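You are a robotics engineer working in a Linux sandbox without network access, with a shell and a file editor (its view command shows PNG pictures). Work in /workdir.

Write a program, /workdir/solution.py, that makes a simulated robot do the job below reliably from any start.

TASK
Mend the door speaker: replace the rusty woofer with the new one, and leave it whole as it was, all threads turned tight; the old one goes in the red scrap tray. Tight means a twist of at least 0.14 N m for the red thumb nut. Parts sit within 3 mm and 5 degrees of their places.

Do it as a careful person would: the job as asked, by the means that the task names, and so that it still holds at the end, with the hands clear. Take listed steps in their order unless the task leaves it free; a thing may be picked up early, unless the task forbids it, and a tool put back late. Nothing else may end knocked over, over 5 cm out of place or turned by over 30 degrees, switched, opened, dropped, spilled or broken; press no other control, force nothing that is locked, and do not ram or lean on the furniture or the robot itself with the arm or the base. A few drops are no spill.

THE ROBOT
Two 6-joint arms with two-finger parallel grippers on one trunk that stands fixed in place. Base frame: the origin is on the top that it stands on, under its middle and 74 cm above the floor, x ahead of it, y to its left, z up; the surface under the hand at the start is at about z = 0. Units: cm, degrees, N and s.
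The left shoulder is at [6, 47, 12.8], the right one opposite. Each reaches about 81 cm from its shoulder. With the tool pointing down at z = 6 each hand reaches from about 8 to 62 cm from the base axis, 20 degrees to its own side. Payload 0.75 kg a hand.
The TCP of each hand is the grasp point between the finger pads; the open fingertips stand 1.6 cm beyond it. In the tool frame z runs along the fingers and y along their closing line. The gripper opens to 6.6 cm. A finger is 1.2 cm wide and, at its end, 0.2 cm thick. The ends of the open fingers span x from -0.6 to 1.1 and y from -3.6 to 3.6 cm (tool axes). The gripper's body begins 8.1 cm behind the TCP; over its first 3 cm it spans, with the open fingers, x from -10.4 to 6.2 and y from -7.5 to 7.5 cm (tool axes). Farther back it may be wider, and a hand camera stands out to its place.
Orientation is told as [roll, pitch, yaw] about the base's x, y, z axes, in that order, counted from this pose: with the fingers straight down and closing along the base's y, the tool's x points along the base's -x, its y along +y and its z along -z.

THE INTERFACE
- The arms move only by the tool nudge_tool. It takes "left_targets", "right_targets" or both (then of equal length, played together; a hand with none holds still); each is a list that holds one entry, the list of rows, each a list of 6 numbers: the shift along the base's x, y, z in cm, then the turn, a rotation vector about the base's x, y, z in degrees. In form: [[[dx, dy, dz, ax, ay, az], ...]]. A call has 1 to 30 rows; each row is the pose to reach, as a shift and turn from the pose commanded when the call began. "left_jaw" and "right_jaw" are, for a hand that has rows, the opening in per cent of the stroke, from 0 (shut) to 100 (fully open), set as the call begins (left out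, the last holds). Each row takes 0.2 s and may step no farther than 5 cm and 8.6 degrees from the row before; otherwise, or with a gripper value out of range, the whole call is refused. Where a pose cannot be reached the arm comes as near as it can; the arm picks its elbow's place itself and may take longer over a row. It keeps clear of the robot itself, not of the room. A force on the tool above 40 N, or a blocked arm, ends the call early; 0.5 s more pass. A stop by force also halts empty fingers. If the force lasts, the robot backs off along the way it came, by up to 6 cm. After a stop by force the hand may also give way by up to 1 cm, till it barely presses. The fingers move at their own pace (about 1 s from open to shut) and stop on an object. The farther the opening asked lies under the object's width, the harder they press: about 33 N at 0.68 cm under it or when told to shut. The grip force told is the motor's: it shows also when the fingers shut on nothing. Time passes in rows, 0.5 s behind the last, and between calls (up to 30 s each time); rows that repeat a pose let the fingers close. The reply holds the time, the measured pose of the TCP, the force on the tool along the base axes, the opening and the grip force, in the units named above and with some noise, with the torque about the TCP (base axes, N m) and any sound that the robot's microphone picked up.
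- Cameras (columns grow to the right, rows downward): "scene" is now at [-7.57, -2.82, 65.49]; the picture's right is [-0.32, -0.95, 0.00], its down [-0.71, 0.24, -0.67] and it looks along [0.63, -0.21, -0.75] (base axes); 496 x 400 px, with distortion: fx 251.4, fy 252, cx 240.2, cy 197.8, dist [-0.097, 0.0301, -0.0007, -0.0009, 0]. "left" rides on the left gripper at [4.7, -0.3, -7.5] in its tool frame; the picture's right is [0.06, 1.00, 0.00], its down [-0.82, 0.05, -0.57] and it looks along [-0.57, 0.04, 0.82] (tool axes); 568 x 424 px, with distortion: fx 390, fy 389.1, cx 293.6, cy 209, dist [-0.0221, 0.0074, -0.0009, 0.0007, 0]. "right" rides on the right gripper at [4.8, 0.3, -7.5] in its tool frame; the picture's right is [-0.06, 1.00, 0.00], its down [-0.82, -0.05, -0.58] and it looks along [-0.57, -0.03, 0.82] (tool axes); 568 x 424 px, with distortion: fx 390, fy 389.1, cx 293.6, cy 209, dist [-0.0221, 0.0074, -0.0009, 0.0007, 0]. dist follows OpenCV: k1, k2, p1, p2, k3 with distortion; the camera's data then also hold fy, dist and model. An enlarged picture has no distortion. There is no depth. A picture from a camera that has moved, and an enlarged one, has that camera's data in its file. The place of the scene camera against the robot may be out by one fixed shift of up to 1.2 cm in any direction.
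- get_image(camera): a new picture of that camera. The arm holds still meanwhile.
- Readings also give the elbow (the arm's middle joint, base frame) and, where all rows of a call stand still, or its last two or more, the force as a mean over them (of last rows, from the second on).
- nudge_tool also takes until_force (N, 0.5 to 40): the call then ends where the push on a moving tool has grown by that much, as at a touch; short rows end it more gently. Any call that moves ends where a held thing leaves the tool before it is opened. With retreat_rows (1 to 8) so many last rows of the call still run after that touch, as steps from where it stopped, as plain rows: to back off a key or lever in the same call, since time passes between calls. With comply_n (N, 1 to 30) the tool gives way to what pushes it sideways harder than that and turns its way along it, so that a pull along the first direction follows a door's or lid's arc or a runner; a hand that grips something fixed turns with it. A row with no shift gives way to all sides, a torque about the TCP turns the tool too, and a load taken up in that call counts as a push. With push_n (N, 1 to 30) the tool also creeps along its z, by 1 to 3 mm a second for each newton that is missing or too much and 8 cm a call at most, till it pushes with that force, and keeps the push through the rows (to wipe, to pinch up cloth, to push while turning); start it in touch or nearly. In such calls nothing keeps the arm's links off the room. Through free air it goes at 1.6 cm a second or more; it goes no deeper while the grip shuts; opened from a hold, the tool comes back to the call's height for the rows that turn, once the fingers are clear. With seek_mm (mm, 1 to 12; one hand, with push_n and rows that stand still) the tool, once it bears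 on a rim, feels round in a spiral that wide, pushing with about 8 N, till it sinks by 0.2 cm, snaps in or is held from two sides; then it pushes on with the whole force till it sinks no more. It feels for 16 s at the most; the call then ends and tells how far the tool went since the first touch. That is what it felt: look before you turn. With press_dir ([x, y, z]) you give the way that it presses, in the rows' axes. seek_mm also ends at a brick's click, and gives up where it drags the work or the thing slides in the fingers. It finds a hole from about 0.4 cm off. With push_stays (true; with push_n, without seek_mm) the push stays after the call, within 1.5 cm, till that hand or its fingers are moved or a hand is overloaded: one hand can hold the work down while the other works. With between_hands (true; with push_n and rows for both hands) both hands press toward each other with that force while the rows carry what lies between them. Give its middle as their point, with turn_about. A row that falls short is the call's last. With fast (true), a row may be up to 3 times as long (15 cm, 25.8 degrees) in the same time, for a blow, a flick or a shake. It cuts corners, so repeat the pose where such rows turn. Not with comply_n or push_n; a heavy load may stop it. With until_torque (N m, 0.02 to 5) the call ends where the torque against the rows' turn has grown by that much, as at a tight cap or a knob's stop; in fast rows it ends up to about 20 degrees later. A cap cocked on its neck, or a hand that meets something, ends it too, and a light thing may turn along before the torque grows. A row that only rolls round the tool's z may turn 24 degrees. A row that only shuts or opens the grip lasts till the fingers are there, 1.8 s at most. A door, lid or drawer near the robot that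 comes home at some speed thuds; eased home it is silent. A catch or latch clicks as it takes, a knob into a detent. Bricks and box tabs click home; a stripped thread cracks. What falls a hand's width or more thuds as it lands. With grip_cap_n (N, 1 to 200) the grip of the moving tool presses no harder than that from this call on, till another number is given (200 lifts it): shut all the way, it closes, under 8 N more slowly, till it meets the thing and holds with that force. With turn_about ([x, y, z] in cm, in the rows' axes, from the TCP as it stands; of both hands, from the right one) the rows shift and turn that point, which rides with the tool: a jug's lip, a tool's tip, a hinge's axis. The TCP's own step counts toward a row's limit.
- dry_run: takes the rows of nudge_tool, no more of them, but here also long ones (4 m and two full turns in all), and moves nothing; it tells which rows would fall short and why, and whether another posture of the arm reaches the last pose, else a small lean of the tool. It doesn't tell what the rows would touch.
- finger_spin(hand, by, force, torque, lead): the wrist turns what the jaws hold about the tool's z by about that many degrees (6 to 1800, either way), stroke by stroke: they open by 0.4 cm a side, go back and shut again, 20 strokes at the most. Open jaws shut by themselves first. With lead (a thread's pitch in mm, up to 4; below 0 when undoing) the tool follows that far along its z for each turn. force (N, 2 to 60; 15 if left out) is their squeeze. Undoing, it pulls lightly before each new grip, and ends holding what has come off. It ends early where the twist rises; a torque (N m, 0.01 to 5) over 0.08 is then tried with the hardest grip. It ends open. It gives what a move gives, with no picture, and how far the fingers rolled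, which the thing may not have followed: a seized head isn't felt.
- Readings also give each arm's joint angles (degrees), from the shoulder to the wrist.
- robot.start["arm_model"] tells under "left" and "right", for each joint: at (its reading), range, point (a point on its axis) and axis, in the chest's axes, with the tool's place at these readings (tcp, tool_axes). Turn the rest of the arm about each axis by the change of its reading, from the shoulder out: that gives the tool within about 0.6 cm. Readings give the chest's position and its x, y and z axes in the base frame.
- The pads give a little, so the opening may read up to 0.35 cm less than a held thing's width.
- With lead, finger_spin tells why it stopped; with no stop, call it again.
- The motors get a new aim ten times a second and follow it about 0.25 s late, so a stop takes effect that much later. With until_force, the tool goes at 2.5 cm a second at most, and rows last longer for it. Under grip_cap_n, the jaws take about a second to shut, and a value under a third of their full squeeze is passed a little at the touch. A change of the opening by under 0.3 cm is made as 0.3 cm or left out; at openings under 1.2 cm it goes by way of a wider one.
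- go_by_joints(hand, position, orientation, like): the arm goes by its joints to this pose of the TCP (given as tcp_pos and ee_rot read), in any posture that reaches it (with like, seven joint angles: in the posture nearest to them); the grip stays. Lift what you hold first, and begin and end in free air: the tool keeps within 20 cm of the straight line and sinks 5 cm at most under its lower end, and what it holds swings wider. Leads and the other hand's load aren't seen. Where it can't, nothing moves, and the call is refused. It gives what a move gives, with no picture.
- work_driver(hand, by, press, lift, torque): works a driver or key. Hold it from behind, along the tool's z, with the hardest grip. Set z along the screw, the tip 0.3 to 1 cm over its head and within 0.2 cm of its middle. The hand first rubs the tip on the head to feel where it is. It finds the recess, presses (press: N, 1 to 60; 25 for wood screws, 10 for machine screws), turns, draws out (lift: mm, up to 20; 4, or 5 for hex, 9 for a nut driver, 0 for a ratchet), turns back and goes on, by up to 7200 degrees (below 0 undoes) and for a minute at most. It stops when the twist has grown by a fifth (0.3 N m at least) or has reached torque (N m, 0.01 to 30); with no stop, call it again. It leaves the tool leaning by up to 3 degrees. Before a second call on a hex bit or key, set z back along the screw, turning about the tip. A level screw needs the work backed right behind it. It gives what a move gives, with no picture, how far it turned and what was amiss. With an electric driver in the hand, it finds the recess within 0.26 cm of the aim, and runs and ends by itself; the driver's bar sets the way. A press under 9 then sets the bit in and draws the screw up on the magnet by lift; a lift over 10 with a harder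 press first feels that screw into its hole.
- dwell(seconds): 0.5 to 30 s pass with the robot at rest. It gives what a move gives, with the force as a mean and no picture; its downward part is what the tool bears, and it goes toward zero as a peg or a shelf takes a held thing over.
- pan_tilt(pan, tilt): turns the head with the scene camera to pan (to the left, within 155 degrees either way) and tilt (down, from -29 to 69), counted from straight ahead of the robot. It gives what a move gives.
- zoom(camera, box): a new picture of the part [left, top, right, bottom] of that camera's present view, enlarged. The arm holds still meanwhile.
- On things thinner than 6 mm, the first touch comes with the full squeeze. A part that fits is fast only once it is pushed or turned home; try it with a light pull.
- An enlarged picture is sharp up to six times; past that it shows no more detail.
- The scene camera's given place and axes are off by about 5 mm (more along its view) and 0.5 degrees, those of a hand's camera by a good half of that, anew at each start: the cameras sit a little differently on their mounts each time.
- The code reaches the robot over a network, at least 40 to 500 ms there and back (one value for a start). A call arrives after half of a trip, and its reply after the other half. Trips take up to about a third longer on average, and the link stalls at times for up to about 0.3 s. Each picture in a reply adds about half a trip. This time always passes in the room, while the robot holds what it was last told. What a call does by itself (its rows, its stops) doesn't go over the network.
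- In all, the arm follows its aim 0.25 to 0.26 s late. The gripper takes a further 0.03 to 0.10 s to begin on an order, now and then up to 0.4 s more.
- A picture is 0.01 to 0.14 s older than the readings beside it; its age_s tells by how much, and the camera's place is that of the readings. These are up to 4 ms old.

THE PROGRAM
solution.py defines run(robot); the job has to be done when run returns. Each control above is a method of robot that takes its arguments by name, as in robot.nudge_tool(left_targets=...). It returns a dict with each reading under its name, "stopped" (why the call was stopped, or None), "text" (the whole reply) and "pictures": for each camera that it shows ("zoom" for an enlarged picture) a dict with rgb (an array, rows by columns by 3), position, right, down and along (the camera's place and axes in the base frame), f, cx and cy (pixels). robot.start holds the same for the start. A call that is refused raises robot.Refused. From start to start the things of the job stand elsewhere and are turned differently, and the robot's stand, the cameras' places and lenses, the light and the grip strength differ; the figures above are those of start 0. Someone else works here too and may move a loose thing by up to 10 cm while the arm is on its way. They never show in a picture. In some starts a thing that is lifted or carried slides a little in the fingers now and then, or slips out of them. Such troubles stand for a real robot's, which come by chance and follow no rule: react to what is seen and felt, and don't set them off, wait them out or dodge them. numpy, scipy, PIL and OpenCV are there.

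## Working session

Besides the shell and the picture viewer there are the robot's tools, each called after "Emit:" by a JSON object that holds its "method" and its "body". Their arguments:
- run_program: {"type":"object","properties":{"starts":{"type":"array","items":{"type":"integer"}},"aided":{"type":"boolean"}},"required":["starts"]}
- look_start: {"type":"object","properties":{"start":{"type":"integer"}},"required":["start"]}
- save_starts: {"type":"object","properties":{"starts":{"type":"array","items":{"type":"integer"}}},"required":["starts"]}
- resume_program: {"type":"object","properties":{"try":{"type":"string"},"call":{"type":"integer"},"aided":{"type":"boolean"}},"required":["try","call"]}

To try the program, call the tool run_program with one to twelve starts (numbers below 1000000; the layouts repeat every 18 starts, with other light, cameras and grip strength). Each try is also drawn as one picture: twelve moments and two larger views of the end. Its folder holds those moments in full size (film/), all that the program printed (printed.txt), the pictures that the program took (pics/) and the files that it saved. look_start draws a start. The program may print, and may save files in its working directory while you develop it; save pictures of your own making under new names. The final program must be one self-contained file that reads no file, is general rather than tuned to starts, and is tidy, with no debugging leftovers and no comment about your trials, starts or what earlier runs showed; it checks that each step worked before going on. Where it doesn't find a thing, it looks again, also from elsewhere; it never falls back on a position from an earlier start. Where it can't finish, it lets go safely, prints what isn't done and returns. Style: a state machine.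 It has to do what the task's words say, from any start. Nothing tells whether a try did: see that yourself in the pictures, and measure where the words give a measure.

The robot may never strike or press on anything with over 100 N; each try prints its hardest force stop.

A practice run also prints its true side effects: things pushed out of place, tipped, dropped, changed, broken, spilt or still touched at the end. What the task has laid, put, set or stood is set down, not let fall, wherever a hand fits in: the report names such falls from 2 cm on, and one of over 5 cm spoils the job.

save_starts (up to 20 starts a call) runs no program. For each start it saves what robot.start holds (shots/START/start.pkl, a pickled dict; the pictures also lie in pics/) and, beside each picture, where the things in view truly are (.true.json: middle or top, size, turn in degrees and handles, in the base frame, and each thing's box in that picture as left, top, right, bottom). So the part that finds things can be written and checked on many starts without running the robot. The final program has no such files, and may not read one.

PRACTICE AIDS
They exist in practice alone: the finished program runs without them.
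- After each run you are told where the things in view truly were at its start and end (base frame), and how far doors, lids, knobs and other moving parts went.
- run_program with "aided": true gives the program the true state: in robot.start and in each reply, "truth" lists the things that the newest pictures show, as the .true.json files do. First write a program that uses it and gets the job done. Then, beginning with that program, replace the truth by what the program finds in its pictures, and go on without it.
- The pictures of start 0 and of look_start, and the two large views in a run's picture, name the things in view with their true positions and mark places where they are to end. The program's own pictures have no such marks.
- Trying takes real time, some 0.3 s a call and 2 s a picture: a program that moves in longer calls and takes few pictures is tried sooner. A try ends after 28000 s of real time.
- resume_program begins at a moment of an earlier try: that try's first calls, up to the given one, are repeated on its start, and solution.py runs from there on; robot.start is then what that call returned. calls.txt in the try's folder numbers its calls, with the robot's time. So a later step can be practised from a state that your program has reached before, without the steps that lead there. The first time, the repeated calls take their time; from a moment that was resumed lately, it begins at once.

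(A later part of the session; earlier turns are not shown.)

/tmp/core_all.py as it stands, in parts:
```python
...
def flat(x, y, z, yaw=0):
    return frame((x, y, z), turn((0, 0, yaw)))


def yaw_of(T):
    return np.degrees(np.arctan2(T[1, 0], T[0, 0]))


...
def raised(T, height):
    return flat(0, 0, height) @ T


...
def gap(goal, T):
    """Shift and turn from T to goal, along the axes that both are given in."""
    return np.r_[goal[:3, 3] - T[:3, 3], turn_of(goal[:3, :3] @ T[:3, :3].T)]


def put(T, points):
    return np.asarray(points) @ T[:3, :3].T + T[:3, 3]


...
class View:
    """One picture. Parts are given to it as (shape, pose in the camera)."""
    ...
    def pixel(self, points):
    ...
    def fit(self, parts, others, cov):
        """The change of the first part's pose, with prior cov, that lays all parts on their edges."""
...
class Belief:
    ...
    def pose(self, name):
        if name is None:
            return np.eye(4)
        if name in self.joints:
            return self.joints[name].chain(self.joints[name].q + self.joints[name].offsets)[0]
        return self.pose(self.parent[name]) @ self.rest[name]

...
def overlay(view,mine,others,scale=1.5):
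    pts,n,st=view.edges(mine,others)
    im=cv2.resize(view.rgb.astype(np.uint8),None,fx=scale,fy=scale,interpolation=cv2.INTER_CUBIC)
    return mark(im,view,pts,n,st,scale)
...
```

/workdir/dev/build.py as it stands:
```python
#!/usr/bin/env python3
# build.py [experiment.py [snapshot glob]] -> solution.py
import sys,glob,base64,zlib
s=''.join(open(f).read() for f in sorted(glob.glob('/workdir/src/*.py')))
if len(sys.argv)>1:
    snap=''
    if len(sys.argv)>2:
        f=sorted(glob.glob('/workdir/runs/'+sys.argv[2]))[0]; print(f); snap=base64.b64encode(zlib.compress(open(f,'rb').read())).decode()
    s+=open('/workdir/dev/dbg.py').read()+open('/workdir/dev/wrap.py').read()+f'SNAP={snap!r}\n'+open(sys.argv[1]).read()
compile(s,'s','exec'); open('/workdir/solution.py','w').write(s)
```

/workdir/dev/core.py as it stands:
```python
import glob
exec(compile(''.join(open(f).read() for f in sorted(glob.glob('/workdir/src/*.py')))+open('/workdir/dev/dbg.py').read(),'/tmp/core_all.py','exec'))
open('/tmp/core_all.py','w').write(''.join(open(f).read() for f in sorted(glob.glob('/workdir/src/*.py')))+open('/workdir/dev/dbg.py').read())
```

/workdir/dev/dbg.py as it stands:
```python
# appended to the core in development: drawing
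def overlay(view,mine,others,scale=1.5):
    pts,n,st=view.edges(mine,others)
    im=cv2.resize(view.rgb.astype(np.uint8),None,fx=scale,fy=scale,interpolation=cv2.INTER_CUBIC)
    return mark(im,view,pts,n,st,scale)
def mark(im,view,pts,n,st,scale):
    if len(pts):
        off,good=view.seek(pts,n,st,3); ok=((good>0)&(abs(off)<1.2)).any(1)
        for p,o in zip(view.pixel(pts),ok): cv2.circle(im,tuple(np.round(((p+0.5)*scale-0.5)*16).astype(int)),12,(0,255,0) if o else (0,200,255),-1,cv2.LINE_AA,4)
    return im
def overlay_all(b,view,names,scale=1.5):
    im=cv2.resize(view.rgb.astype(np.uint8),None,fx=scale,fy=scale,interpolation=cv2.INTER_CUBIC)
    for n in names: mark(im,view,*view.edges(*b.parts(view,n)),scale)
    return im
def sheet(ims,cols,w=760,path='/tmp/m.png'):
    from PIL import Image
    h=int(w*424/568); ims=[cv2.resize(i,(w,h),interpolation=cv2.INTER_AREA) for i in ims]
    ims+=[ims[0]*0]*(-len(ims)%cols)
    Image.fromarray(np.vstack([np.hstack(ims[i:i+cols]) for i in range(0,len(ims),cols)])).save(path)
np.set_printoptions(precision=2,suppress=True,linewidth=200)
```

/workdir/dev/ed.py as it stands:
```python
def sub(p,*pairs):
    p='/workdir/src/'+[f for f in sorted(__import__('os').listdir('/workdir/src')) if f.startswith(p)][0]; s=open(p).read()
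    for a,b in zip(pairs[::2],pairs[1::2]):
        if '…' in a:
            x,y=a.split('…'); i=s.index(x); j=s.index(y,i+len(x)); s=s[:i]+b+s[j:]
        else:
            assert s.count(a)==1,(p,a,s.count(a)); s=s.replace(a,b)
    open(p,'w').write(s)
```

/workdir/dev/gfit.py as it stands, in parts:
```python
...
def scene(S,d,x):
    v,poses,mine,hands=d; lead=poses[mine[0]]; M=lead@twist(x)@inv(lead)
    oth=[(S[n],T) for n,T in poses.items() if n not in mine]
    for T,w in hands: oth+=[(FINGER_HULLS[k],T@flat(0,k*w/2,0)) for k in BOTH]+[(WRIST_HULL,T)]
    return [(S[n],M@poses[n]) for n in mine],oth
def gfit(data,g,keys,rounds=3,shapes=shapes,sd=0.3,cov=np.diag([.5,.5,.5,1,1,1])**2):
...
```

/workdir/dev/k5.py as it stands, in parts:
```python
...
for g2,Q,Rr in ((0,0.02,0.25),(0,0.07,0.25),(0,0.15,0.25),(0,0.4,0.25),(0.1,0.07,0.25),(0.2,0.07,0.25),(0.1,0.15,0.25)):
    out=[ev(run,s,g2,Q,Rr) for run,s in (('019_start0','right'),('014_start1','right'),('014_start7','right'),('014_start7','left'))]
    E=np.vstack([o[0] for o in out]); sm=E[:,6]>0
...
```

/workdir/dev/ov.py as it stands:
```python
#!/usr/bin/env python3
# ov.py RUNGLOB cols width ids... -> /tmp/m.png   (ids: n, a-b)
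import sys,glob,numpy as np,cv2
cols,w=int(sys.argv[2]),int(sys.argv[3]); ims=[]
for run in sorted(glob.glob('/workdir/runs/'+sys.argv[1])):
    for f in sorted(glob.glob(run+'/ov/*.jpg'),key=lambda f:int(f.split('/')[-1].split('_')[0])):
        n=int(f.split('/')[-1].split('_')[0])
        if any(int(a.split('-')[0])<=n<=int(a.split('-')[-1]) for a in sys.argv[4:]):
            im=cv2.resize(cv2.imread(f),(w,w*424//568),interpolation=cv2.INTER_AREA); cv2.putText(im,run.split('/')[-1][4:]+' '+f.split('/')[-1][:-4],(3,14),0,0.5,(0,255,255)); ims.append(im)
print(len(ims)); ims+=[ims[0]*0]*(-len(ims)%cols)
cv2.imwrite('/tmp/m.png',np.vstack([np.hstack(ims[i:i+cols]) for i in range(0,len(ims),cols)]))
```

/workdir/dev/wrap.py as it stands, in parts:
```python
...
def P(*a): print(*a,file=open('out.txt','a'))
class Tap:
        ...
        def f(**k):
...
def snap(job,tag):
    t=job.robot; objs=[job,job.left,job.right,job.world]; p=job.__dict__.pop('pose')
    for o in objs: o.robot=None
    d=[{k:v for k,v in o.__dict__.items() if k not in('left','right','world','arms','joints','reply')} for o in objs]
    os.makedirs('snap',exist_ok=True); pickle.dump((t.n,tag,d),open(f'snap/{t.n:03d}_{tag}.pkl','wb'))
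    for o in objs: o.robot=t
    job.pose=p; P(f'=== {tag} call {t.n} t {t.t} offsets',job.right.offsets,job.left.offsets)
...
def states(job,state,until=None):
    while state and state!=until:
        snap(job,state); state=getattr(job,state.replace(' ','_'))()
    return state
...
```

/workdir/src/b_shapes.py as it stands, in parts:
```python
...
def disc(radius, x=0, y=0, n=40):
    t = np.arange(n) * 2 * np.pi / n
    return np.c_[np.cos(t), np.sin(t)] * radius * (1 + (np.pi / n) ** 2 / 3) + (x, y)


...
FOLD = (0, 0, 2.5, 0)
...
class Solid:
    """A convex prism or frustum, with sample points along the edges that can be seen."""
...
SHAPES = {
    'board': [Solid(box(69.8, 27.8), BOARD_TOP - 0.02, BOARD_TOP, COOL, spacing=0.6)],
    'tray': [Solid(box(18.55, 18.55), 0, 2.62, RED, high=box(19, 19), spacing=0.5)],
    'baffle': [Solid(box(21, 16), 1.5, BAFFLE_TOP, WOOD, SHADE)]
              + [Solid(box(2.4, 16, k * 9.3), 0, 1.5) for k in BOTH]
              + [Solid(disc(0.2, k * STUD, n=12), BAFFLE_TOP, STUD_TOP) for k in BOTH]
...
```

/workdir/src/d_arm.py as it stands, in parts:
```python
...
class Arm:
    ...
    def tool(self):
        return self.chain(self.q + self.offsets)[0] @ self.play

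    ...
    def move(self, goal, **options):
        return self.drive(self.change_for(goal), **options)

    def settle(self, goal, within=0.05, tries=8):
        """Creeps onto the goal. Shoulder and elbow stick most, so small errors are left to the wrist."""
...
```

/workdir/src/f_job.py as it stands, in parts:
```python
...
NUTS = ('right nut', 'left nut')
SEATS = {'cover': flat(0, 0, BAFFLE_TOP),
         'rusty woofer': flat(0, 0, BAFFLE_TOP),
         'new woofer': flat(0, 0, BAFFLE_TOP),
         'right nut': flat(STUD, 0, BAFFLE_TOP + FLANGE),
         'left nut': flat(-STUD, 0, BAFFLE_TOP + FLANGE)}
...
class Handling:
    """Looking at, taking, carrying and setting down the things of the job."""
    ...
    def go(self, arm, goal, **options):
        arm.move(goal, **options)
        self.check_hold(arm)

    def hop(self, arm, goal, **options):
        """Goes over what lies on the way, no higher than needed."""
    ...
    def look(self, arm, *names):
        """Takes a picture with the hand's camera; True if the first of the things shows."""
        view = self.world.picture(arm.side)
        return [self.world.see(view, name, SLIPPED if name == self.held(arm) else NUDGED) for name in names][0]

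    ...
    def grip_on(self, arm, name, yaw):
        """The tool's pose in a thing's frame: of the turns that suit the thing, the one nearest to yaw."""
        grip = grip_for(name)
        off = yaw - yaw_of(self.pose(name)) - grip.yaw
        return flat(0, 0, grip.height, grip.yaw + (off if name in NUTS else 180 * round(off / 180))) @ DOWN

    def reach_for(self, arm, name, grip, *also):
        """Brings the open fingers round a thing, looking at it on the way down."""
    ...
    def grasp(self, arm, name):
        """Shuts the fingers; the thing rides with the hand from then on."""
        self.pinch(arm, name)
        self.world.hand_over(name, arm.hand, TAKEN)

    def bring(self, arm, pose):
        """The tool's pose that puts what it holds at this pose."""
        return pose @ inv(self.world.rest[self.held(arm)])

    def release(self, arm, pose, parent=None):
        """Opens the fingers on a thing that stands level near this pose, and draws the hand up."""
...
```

View /tmp/m.png

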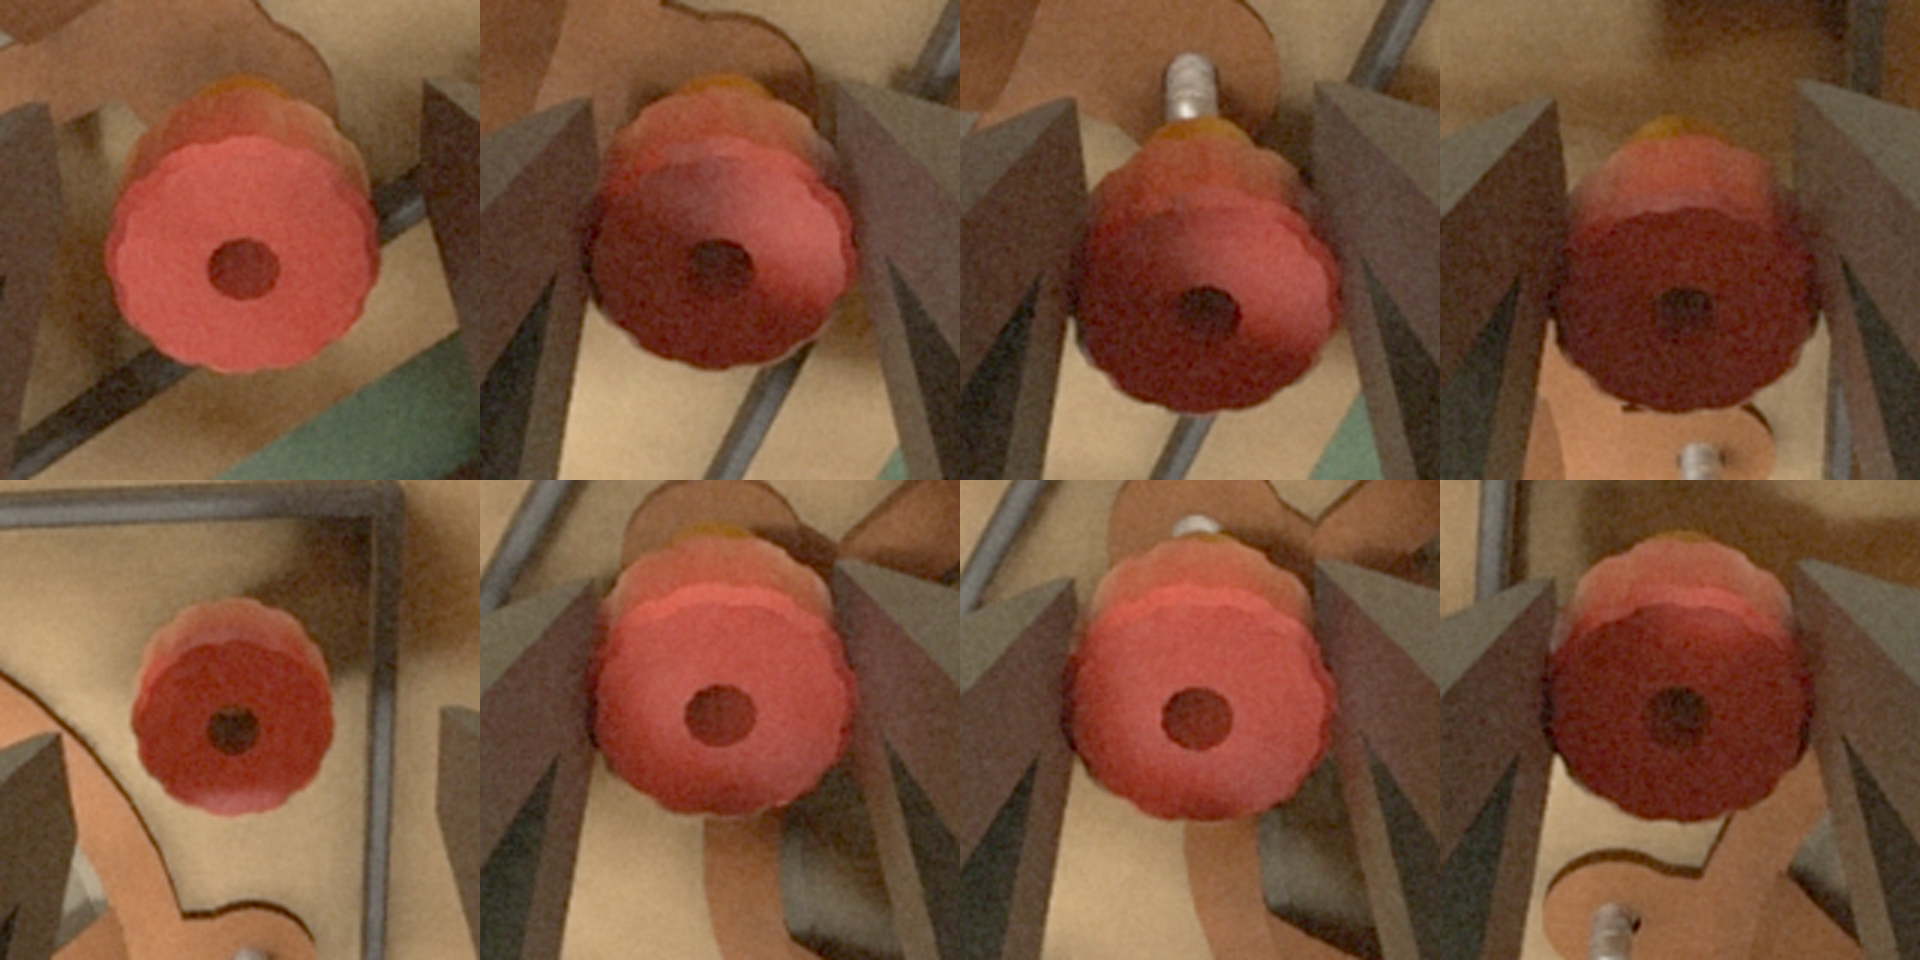

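```bash
cd /workdir; cat dev/gfit.py
```

```text
"""Geometry fit: data = [(view, {name: pose in camera}, lead names (rigid), hand pose, width)]"""
import sys,pickle,json,time; sys.path.insert(0,'/workdir/dev')
from core import *
import core
G0=dict(cx=18.1,cy=13.9,ch=5.9,hx=6.0,hy=1.5,hh=7.5,slab0=1.5,lipx=17.43,lipy=13.18,lipw=0.25,liph=0.65,tb=18.4,tt=19,tc=0.4,th=2.8,R=5.9,fl=0.3,lab=1.8,labz=4.8,ear=0.95,stud=6.8,hole=0.35,
        bx=70,by=28,capR=2.58,capz=4.8,headR=1.08,head0=1.46,head1=2.45,bore=0.26,shank=0.6,magR=2.75,mag0=3.25,mag1=4.7,studR=0.25,studz=4.5,holeR=4.9)
def chamfer(a,c): h=a/2; return np.array([(h,-h+c),(h,h-c),(h-c,h),(-h+c,h),(-h,h-c),(-h,-h+c),(-h+c,-h),(h-c,-h)])
def shapes(g):
    g=type('g',(),g); top=3.1+g.liph
    def wf(rim,cap): return [Solid(disc(g.R,n=72),0,g.fl,rim),Solid(disc(5.0,n=20),g.fl,2.95,high=disc(2.2,n=20)),Solid(disc(g.magR),g.mag0,g.mag1),cap]
    nut=[Solid(disc(g.headR,n=32),g.head0,g.head1,RED,SHADE,spacing=0.2),Solid(disc(g.shank,n=16),0,g.head0),Solid(disc(g.bore,n=12),g.head1-.001,g.head1+.001,DARK,spacing=0.15)]
    return {'board':[Solid(box(g.bx,g.by),1.18,1.2,COOL,spacing=0.6)],
     'tray':[Solid(chamfer(g.tb,g.tc),0,g.th,RED,high=chamfer(g.tt,g.tc),spacing=0.5)],
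     'baffle':[Solid(box(21,16),g.slab0,3.1,WOOD,SHADE)]+[Solid(box(2.4,16,k*9.3),0,g.slab0) for k in BOTH]+[Solid(box(g.lipx,g.lipw,0,k*(g.lipy-g.lipw)/2),3.1,top,RUBBER) for k in BOTH]+[Solid(box(g.lipw,g.lipy,k*(g.lipx-g.lipw)/2),3.1,top,RUBBER) for k in BOTH],
     'cover':[Solid(box(g.cx,g.cy),0,g.ch,GREY,SHADE),Solid(box(g.hx,g.hy),g.ch,g.hh,DARK)],
     'rusty woofer':wf(RUST,Solid(disc(g.capR),g.capz-.02,g.capz,WOOD)),
     'new woofer':wf(STEEL,Solid(disc(g.lab),g.labz-.02,g.labz,RUBBER,spacing=0.15))+[Solid(disc(g.ear,k*g.stud,n=24),0,g.fl,STEEL,spacing=0.14) for k in BOTH]+[Solid(box(1.4,1.2,k*6.1),-.05,g.fl+.05) for k in BOTH]+[Solid(disc(g.hole,k*g.stud,n=12),g.fl-.001,g.fl+.001,(0,0,1.5,3),spacing=0.15) for k in BOTH],
     'right nut':nut,'left nut':nut}
def scene(S,d,x):
    v,poses,mine,hands=d; lead=poses[mine[0]]; M=lead@twist(x)@inv(lead)
    oth=[(S[n],T) for n,T in poses.items() if n not in mine]
    for T,w in hands: oth+=[(FINGER_HULLS[k],T@flat(0,k*w/2,0)) for k in BOTH]+[(WRIST_HULL,T)]
    return [(S[n],M@poses[n]) for n in mine],oth
def gfit(data,g,keys,rounds=3,shapes=shapes,sd=0.3,cov=np.diag([.5,.5,.5,1,1,1])**2):
    g=dict(g); X=[np.zeros(6) for d in data]; g0=dict(g)
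    for it in range(rounds):
        S=shapes(g); Sk=[shapes({**g,k:g[k]+1e-5}) for k in keys]; H=np.eye(len(keys))/sd**2; b=np.array([g0[k]-g[k] for k in keys])/sd**2; sh=[]
        for i,d in enumerate(data):
            v=d[0]; mine,oth=scene(S,d,X[i]); f=v.fit(mine,oth,cov*(1 if it==0 else 0.1)); X[i]=gap(twist(X[i])@twist(f.change),np.eye(4)); sh.append(f.share)
            if f.share<0.55: continue
            mine,oth=scene(S,d,X[i]); P,n,st=v.edges(mine,oth); uv=v.pixel(P); off,good=v.seek(P,n,st,5)
            sc=(2.5,1.5,1)[min(it,2)]; w=0.3*good/(1+(off/sc)**2)**2; r=off[np.arange(len(P)),w.argmax(1)]; w=w.max(1)
            lead=mine[0][1]; J=[((v.pixel(put(lead@twist(e)@inv(lead),P))-uv)*n).sum(1)/1e-4 for e in 1e-4*np.eye(6)]
            for Q in Sk:
                Pk=v.edges(*scene(Q,d,X[i]))[0]
                J.append(((v.pixel(Pk)-uv)*n).sum(1)/1e-5 if len(Pk)==len(P) and abs(Pk-P).max()<1e-3 else np.nan*r)
            J=np.array(J).T
            if np.isnan(J).any(): continue
            A=J.T@(J*w[:,None]); c=J.T@(w*r); K=A[6:,:6]@inv(A[:6,:6]+inv(cov)); H+=A[6:,6:]-K@A[:6,6:]; b+=c[6:]-K@c[:6]
        d=solve(H,b)
        for k,e in zip(keys,d): g[k]+=e
        print('share',np.mean(sh).round(3),np.min(sh).round(2),' '.join(f'{k}={g[k]:.3f}({s*1000:.0f})' for k,s in zip(keys,np.sqrt(np.diag(inv(H))))),flush=True)
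    return g,X
def loadview(f):
    from PIL import Image
    p={k:(np.array(v) if isinstance(v,list) else v) for k,v in json.load(open(f[:-4]+'.json')).items()}; p['rgb']=np.array(Image.open(f).convert('RGB')); return View('x',p)
if __name__=='__main__':
    data=[]
    for s,cam,r,Tr,x,cov,sh,M,f in pickle.load(open('dev/pnp.pkl','rb')):
        if sh<0.7 or r[cam+'_grip_width']<6: continue
        t={a['name']:a for a in json.load(open(f'shots/{s}/pics/000_scene.true.json'))['things']}
        c=t['speaker baffle']['centre']; B=flat(c[0],c[1],1.2,-90); w=t['new woofer']; Ci=inv(frame(Tr[:3,3]+x[:3],turn(x[3:])@Tr[:3,:3])@M)
        ps={'baffle':B,'cover':B@flat(0,0,3.1),'board':flat(c[0]+2,c[1],0,-90),'tray':flat(c[0]+4,c[1]-24.3,1.2),'new woofer':flat(*w['centre'][:2],1.2,w['yaw'])}
        data.append((loadview(f),{n:Ci@T for n,T in ps.items()},list(ps),[(inv(M),6.6)]))
    data=data[::2]; print(len(data))
    g,X=gfit(data,G0,'cx cy ch hx hy hh slab0 tb tt tc th R fl lab labz ear stud hole bx by'.split(),4)
    S=shapes(g); sheet([overlay(data[i][0],*scene(S,data[i],X[i])) for i in (0,7,16,17)],2)
```

```bash
cd /workdir; cat > dev/n1.py <<'E'
import sys; sys.path.insert(0,'/workdir/dev')
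from gfit import *
def mk(v):
    p=dict(rgb=cv2.imdecode(v['png'],1),right=v['told'][:3,0],down=v['told'][:3,1],along=v['told'][:3,2],position=v['told'][:3,3],f=v['focal'][0],fy=v['focal'][1],cx=v['centre'][0],cy=v['centre'][1],dist=v['dist'])
    return View(v['cam'],p)
def load(run,pick):
    out=[]
    for v in pickle.load(open(f'/workdir/runs/{run}/views.pkl','rb')):
        if not v['seen']: continue
        name,ok,poses,fam=v['seen'][-1]; mine=pick(v,poses,fam)
        if not mine: continue
        poses=dict(poses); hands=[(poses.pop(h+' hand'),v['arms'][h][2]) for h in('left','right')]
        out.append((mk(v),poses,mine,hands)); out[-1][0].n=v['n']
    return out
def sh(g):
    g=type('g',(),g); S=dict(SHAPES)
    S['right nut']=S['left nut']=[Solid(disc(g.R,n=32),g.z0,g.z1,SCAR,spacing=0.17),Solid(disc(g.R,n=32),g.z1,g.z2,SCAR,FOLD,high=disc(g.R2,n=32),spacing=0.17),
        Solid(disc(g.sh,n=16),0,g.z0,BRASS,spacing=0.15),Solid(disc(g.bore,n=12),g.z2-.001,g.z2+.001,SPOT,spacing=0.12)]
    return S
SCAR=(0,-2.5,0.6,0); SPOT=(3,0,0,0); BRASS=(0.5,0,1.2,2); FOLD=(0,0,3,2)
if __name__=='__main__':
    data=load('019_start0',lambda v,p,f: f if v['n'] in(87,89,94,163,165,170) else None)
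    held=load('019_start0',lambda v,p,f: ['right nut'] if v['n'] in(101,111,121,125,145,151,157) else ['left nut'] if v['n'] in (176,187,197,205,229,235,241) else None)
    g,X=gfit(data+held,dict(R=1.08,z0=1.4,z1=2.33,z2=2.48,R2=0.98,sh=0.6,bore=0.28),'R z0 z1 z2 R2 sh bore'.split(),4,sh,cov=np.diag([.15,.15,.15,1,1,1])**2)
    S=sh(g); ims=[]
    for d,x in list(zip(data+held,X))[2::1]:
        m,o=scene(S,d,x); f=d[0].fit(m,o,np.eye(6)*1e-3); print(d[0].n,f.hits,f.seen,x)
        nut=min(NUTS,key=lambda n:norm(d[1][n][:3,3]-[0,0,11])); c=d[0].pixel(put(d[1][nut],(0,0,1.8))).clip(70,350).astype(int)
        im=overlay(d[0],m,o,2.5)[int(2.5*(c[1]-70)):,int(2.5*(c[0]-64)):][:340,:320]; ims.append((255*(im/255.)**0.7).astype(np.uint8))
    cv2.imwrite('/tmp/m.png',np.vstack([np.hstack(ims[i:i+6]) for i in (0,6,12)])[...,::-1])
E
python3 dev/n1.py
```

```text
share 0.818 0.64 R=1.090(3) z0=1.427(20) z1=2.343(15) z2=2.483(15) R2=1.001(4) sh=0.609(11) bore=0.286(3)
share 0.81 0.67 R=1.092(3) z0=1.437(22) z1=2.347(16) z2=2.484(16) R2=1.005(4) sh=0.614(12) bore=0.286(3)
share 0.812 0.67 R=1.093(3) z0=1.442(24) z1=2.351(18) z2=2.485(18) R2=1.006(4) sh=0.615(13) bore=0.286(3)
share 0.818 0.66 R=1.093(3) z0=1.445(24) z1=2.353(18) z2=2.487(18) R2=1.006(4) sh=0.615(13) bore=0.286(3)
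94 239 287 [-0.03  0.07  0.14  0.02  0.35 -0.55]
163 434 521 [ 0.02 -0.   -0.05 -0.12 -0.1  -0.1 ]
165 383 490 [ 0.    0.02 -0.02 -0.15 -0.05 -0.09]
170 337 405 [-0.01  0.03  0.03  0.08 -0.14  0.18]
101 156 193 [-0.02  0.    0.12 -0.22 -0.05  0.02]
111 164 193 [-0.02  0.    0.09 -0.2  -0.17  0.01]
121 154 194 [-0.02  0.    0.08 -0.17 -0.24  0.01]
125 97 132 [-0.03  0.09 -0.06 -0.11  0.05  0.01]
145 95 124 [-0.01  0.04  0.11  0.11 -0.06 -0.01]
151 84 126 [ 0.    0.    0.07 -0.13 -0.07  0.  ]
157 174 200 [-0.01  0.01  0.12 -0.06 -0.25 -0.  ]
176 155 195 [-0.06  0.01  0.09 -0.18 -0.48  0.05]
187 159 195 [-0.05 -0.02  0.04 -0.3  -0.41 -0.03]
197 166 198 [-0.06 -0.01 -0.02 -0.34 -0.42  0.01]
205 95 127 [ 0.12 -0.19 -0.04  0.34  0.28 -0.  ]
229 101 126 [-0.05  0.11  0.1  -0.06 -0.22  0.  ]
235 102 125 [-0.08  0.13  0.26 -0.94 -0.68  0.01]
241 181 196 [-0.    0.    0.09 -0.01 -0.09 -0.02]
```

View /tmp/m.png

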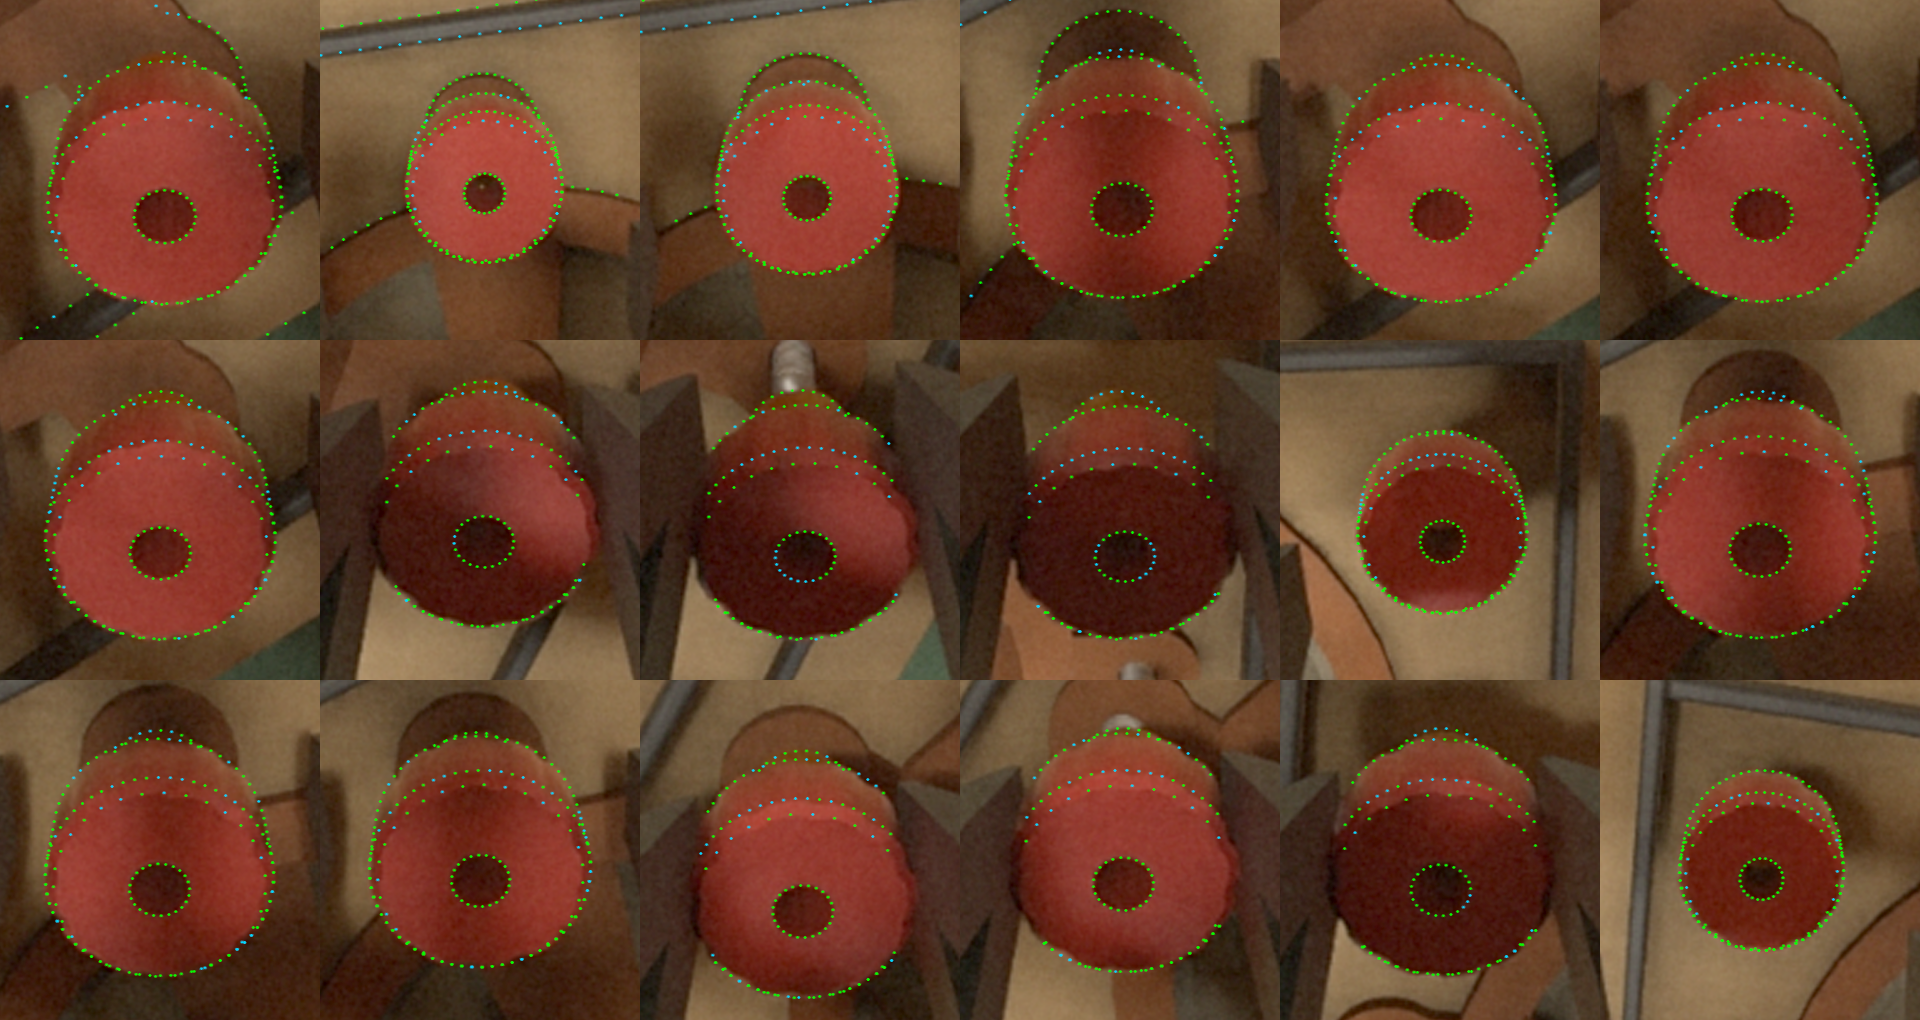

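```bash
cd /workdir; python3 - <<'E'
import sys; sys.path.insert(0,'dev')
from ed import sub
sub('b','NUT = [Solid(…SHAPES = {','''NUT = [Solid(disc(1.093, n=32), 1.445, 2.353, KNOB, spacing=0.2),
       Solid(disc(1.006, n=32), 2.2, 2.487, KNOB, FOLD, spacing=0.2),
       Solid(disc(0.615, n=16), 0, 1.6, BRASS, spacing=0.2),
       Solid(disc(0.286, n=12), 2.486, 2.488, SPOT, spacing=0.15)]
''',"FOLD = (0, 0, 2.5, 0)\n","FOLD = (0, 0, 3, 2)\nSPOT = (3, 0, 0, 0)\n","RUBBER = (0.7","KNOB = (0, -2.5, 0.6, 0)\nBRASS = (0.5, 0, 1.2, 2)\nRUBBER = (0.7")
sub('f',"    def wound(self","""    def seat_of(self, name):
        \"\"\"Where a thing belongs on the baffle, turned the way that is nearest to how it is now.\"\"\"
        seat = self.pose('baffle') @ SEATS[name]
        off = yaw_of(inv(seat) @ self.pose(name))
        return seat @ flat(0, 0, 0, off if name in NUTS else 180 * round(off / 180))

    def height(self, name):
        return (inv(self.seat_of(name)) @ self.pose(name))[2, 3]

    def over(self, name, height):
        \"\"\"The right hand's pose that holds a thing so high over its seat.\"\"\"
        return self.bring(self.right, raised(self.seat_of(name), height))

    def wound(self""")
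sub('g',"if stroke < 5 or stroke % 2 == 0:","if stroke < 7 or stroke % 2 == 0:")
E
cat > dev/x5.py <<'E'
_g=Handling.gained
def gained(s,*a):
    g=_g(s,*a); P('GAINED',round(g,2)); return g
Handling.gained=gained
def rel(job,name,tag=''):
    t=[(a['centre'],a['yaw'],a.get('tilt')) for a in job.robot.truth if a['name'] in(name,'speaker baffle') or 'nut' in name and 'nut' in a['name']]
    P('REL',tag,name,gap(inv(job.seat_of(name))@job.pose(name),np.eye(4)),t)
def experiment(job,state):
    states(job,state,'seat'); snap(job,'seat'); r=job.right; name='new woofer'
    job.reach_for(r,name,job.grip_on(r,name,0),'board'); job.grasp(r,name)
    job.go(r,raised(r.tool(),1.2),speed=5); job.look(r,name)
    job.hop(r,job.over(name,2.4),speed=8); snap(job,'over')
    for h in (1.9,1.6):
        job.look(r,name,'baffle'); rel(job,name); r.settle(job.over(name,h),0.05); rel(job,name)
    job.look(r,name,'baffle'); rel(job,name)
    for h in (1.2,0.8,0.3,-0.15):
        r.move(job.over(name,h),speed=1.5); job.look(r,name,'baffle'); rel(job,name,h)
        if job.height(name)>h+0.5: return
    job.release(r,job.seat_of(name),'baffle'); job.look(r,'baffle',name); rel(job,name); snap(job,'nuts')
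E
python3 dev/build.py dev/x5.py '019_start0/snap/241_scrap*'
```

```text
/workdir/runs/019_start0/snap/241_scrap.pkl
```

Emit:
{"method": "resume_program", "body": {"try": "019_start0", "call": 241, "aided": true}}

```text
start 0: the program ran to its end; ended at 496 s after 61 calls; force stops 0; side effects: none; picture: runs/020_start0/film.png
truly, at the start (base frame, cm): new woofer middle [35.9, 11.7, 3.6], turned -9.0 degrees; grey splash cover middle [33.8, -14.8, 8.1], turned -90.0 degrees; scrap top [37.8, -39.1, 1.6], turned -90.0 degrees; green work shorts middle [33.2, 33.1, 3.4], its own corners (two of the hem, then the upper outer ends) [[32.2, 28.5, 0.1], [45.1, 29.4, 0.1], [45.0, 39.8, 0.5], [30.2, 42.4, 0.2]], the middle of its top edge [40.8, 35.1, 0.1], 18% lying open; red scrap tray middle [37.8, -39.1, 2.6], turned -90.0 degrees; speaker baffle middle [33.8, -14.8, 3.5], turned -90.0 degrees; green work board middle [35.8, -14.8, 0.6], turned -90.0 degrees
truly, at the end (base frame, cm): new woofer middle [33.3, -15.4, 6.7], turned 89.0 degrees; red thumb nut middle [38.1, -8.7, 5.6], turned -7.0 degrees; red thumb nut middle [37.8, -22.2, 5.6], turned -32.0 degrees; grey splash cover middle [12.5, -23.6, 3.8], turned -90.0 degrees; rusty woofer middle [38.4, -38.5, 4.0], turned -92.0 degrees; scrap top [37.8, -39.1, 1.6], turned -90.0 degrees; speaker baffle middle [33.2, -15.4, 3.5], turned -91.0 degrees; green work board middle [35.8, -14.8, 0.6], turned -90.0 degrees; red scrap tray middle [37.8, -39.1, 2.6], turned -90.0 degrees; green work shorts middle [33.2, 33.1, 3.4], its own corners (two of the hem, then the upper outer ends) [[32.2, 28.5, 0.1], [45.1, 29.4, 0.1], [45.0, 39.8, 0.5], [30.2, 42.4, 0.2]], the middle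 of its top edge [40.8, 35.1, 0.1], 18% lying open; speaker leaflet middle [63.2, -11.2, 13.3], turned -90.0 degrees
```

```bash
cd /workdir; grep -E '^(GAINED|REL|===|   see|Trace)' runs/020_start0/out.txt | sed 's/offsets.*//; s/ d\[[^]]*\]//g' | cut -c1-170; ls runs/020_start0/ov | tr '\n' ' '; grep miss runs/020_start0/out.txt | tail -16 | cut -c8-62;  python3 dev/ov.py '020_start0' 3 600 262 263 264 265 272-400
```

```text
=== scrap call 241 t 412.9 
   see 245 right baffle: ok 437/463 ->  [ 33.16 -15.75   1.22   0.19  -0.23 -91.69]
   see 247 right baffle: ok 341/384 332/385 ->  [ 33.15 -15.75   1.22   0.18  -0.24 -91.7 ]
   see 254 right rusty woofer: ok 97/100 -> right hand [ 0.06 -0.02  4.44  0.59  0.25 90.04]
GAINED 2.05
   see 260 right rusty woofer: ok 66/80 48/80 -> right hand [ 0.06 -0.02  4.45  0.6   0.23 90.  ]
   see 260 right tray: ok 20/20 ->  [ 37.75 -38.94   1.2    0.     0.    -0.21]
   see 267 right rusty woofer: ok 46/80 46/80 ->  [ 37.85 -38.84   1.6    0.     0.   -92.3 ]
=== seat call 267 t 454.3 
   see 271 right new woofer: ok 196/267 195/267 ->  [ 14.4    0.29  -0.     0.01  -0.   -89.73]
   see 271 right board: ok 11/22 21/23 ->  [ 35.56 -14.94   0.    -0.01  -0.01  89.73]
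   see 273 right new woofer: ok 156/205 157/205 ->  [ 14.4    0.3   -0.     0.01  -0.   -89.71]
   see 273 right board: ok 21/21 ->  [ 35.54 -14.94   0.    -0.01  -0.01  89.72]
   see 278 right new woofer: ok 92/101 -> right hand [ 0.   -0.02  4.6   0.34 -0.27 90.18]
=== over call 283 t 481.2 
   see 284 right new woofer: ok 92/101 -> right hand [-0.01 -0.02  4.6   0.32 -0.33 90.18]
   see 284 right baffle: ok 54/54 ->  [ 32.97 -15.69   1.24   0.2   -0.23 -91.68]
REL  new woofer [-0.15  0.15  2.6   0.22  0.31 -0.11] [([33.4, -15.4, 9.2], 89.0, 0), ([33.2, -15.4, 3.5], -91.0, 0)]
REL  new woofer [ 0.01  0.04  1.83  0.3   0.31 -0.12] [([33.3, -15.5, 8.4], 89.0, 0), ([33.2, -15.4, 3.5], -91.0, 0)]
   see 286 right new woofer: ok 92/101 -> right hand [-0.01 -0.02  4.61  0.3  -0.36 90.16]
   see 286 right baffle: ok 63/63 ->  [ 32.97 -15.69   1.25   0.19  -0.23 -91.67]
REL  new woofer [ 0.02  0.05  1.85  0.33  0.32 -0.15] [([33.3, -15.5, 8.4], 89.0, 0), ([33.2, -15.4, 3.5], -91.0, 0)]
REL  new woofer [-0.03  0.04  1.6   0.05  0.08 -0.13] [([33.3, -15.5, 8.2], 89.0, 0), ([33.2, -15.4, 3.5], -91.0, 0)]
   see 289 right new woofer: ok 92/102 -> right hand [-0.01 -0.02  4.61  0.29 -0.38 90.16]
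   see 289 right baffle: ok 68/68 ->  [ 32.97 -15.69   1.25   0.19  -0.23 -91.66]
REL  new woofer [-0.02  0.04  1.6   0.08  0.1  -0.12] [([33.3, -15.5, 8.2], 89.0, 0), ([33.2, -15.4, 3.5], -91.0, 0)]
   see 291 right new woofer: ok 91/102 97/101 -> right hand [-0.01 -0.02  4.61  0.29 -0.39 90.16]
   see 291 right baffle: ok 74/74 ->  [ 32.97 -15.69   1.25   0.18  -0.23 -91.66]
REL 1.2 new woofer [-0.04 -0.02  1.23 -0.15  0.02 -0.11] [([33.3, -15.4, 7.8], 89.0, 0), ([33.2, -15.4, 3.5], -91.0, 0)]
   see 293 right new woofer: ok 91/102 91/101 -> right hand [-0.01 -0.02  4.61  0.28 -0.39 90.16]
   see 293 right baffle: ok 85/85 ->  [ 32.97 -15.69   1.25   0.18  -0.22 -91.65]
REL 0.8 new woofer [ 0.02 -0.02  0.59  0.01  0.03  0.3 ] [([33.3, -15.5, 7.2], 89.0, 0), ([33.2, -15.4, 3.5], -91.0, 0)]
   see 295 right new woofer: ok 92/102 -> right hand [-0.02 -0.02  4.61  0.28 -0.4  90.15]
   see 295 right baffle: ok 88/88 ->  [ 32.97 -15.69   1.25   0.17  -0.22 -91.65]
REL 0.3 new woofer [-0.   -0.01  0.36  0.    0.16  0.04] [([33.3, -15.5, 7.0], 89.0, 0), ([33.2, -15.4, 3.5], -91.0, 0)]
   see 297 right new woofer: ok 92/102 -> right hand [-0.02 -0.02  4.61  0.28 -0.41 90.16]
   see 297 right baffle: ok 89/89 ->  [ 32.97 -15.69   1.25   0.16  -0.21 -91.65]
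REL -0.15 new woofer [-0.05 -0.04  0.14 -0.12  0.1  -0.15] [([33.3, -15.4, 6.7], 89.0, 0), ([33.2, -15.4, 3.5], -91.0, 0)]
   see 302 right baffle: ok 413/465 414/465 ->  [ 32.98 -15.69   1.25   0.17  -0.19 -91.64]
   see 302 right new woofer: ok 213/262 214/262 -> baffle [-0.04 -0.02  3.1  -0.24  0.03 -0.29]
REL  new woofer [-0.04 -0.02  0.   -0.24  0.03 -0.29] [([33.3, -15.4, 6.7], 89.0, 0), ([33.2, -15.4, 3.5], -91.0, 0)]
=== nuts call 302 t 496.1 
=== end call 302 t 496.1 
245_right.jpg 247_right.jpg 254_right.jpg 260_right.jpg 267_right.jpg 271_right.jpg 273_right.jpg 278_right.jpg 284_right.jpg 286_right.jpg 289_right.jpg 291_right.jpg 293_right.jpg 295_right.jpg 297_right.jpg 302_right.jpg miss [ 0.03 -0.06  0.19 -0.03  0.05  0.19] dq [ 0.05  1
miss [ 0.05  0.05  0.11 -0.02 -0.13  0.15] dq [ 0.06  0
miss [-0.01  0.1  -0.12 -0.29 -0.01  0.06] dq [-0.   -0
miss [-0.02  0.07 -0.03 -0.02  0.08  0.  ] dq [ 0.01 -1
miss [ 0.31  0.24  0.3   0.89 -0.11  0.43] dq [-6.2  -7
miss [-0.19  0.02 -0.13 -0.11  0.04 -0.11] dq [-20.7   
miss [-0.19  0.08  0.07 -0.06  0.26  0.19] dq [-3.66 -0
miss [ 0.06  0.08  0.25  0.28 -0.07 -0.07] dq [-0.19  0
miss [ 0.   -0.04 -0.15 -0.07  0.01 -0.1 ] dq [ 0.02  0
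miss [-0.08  0.03  0.07  0.42 -0.04  0.31] dq [ 0.03  0
miss [ 0.03  0.02 -0.01  0.03 -0.02 -0.16] dq [ 0.01  0
miss [-0.01  0.05  0.03 -0.04  0.21 -0.08] dq [ 0.02  0
miss [-0.02 -0.02 -0.21 -0.03  0.08  0.38] dq [ 0.01  0
miss [ 0.   -0.01  0.04  0.16  0.07  0.05] dq [ 0.    0
miss [-0.01  0.04  0.26  0.05  0.13 -0.19] dq [ 0.05  0
miss [-0.02 -0.02 -0.14 -0.14  0.18  0.05] dq [ 0.   -2
10
```

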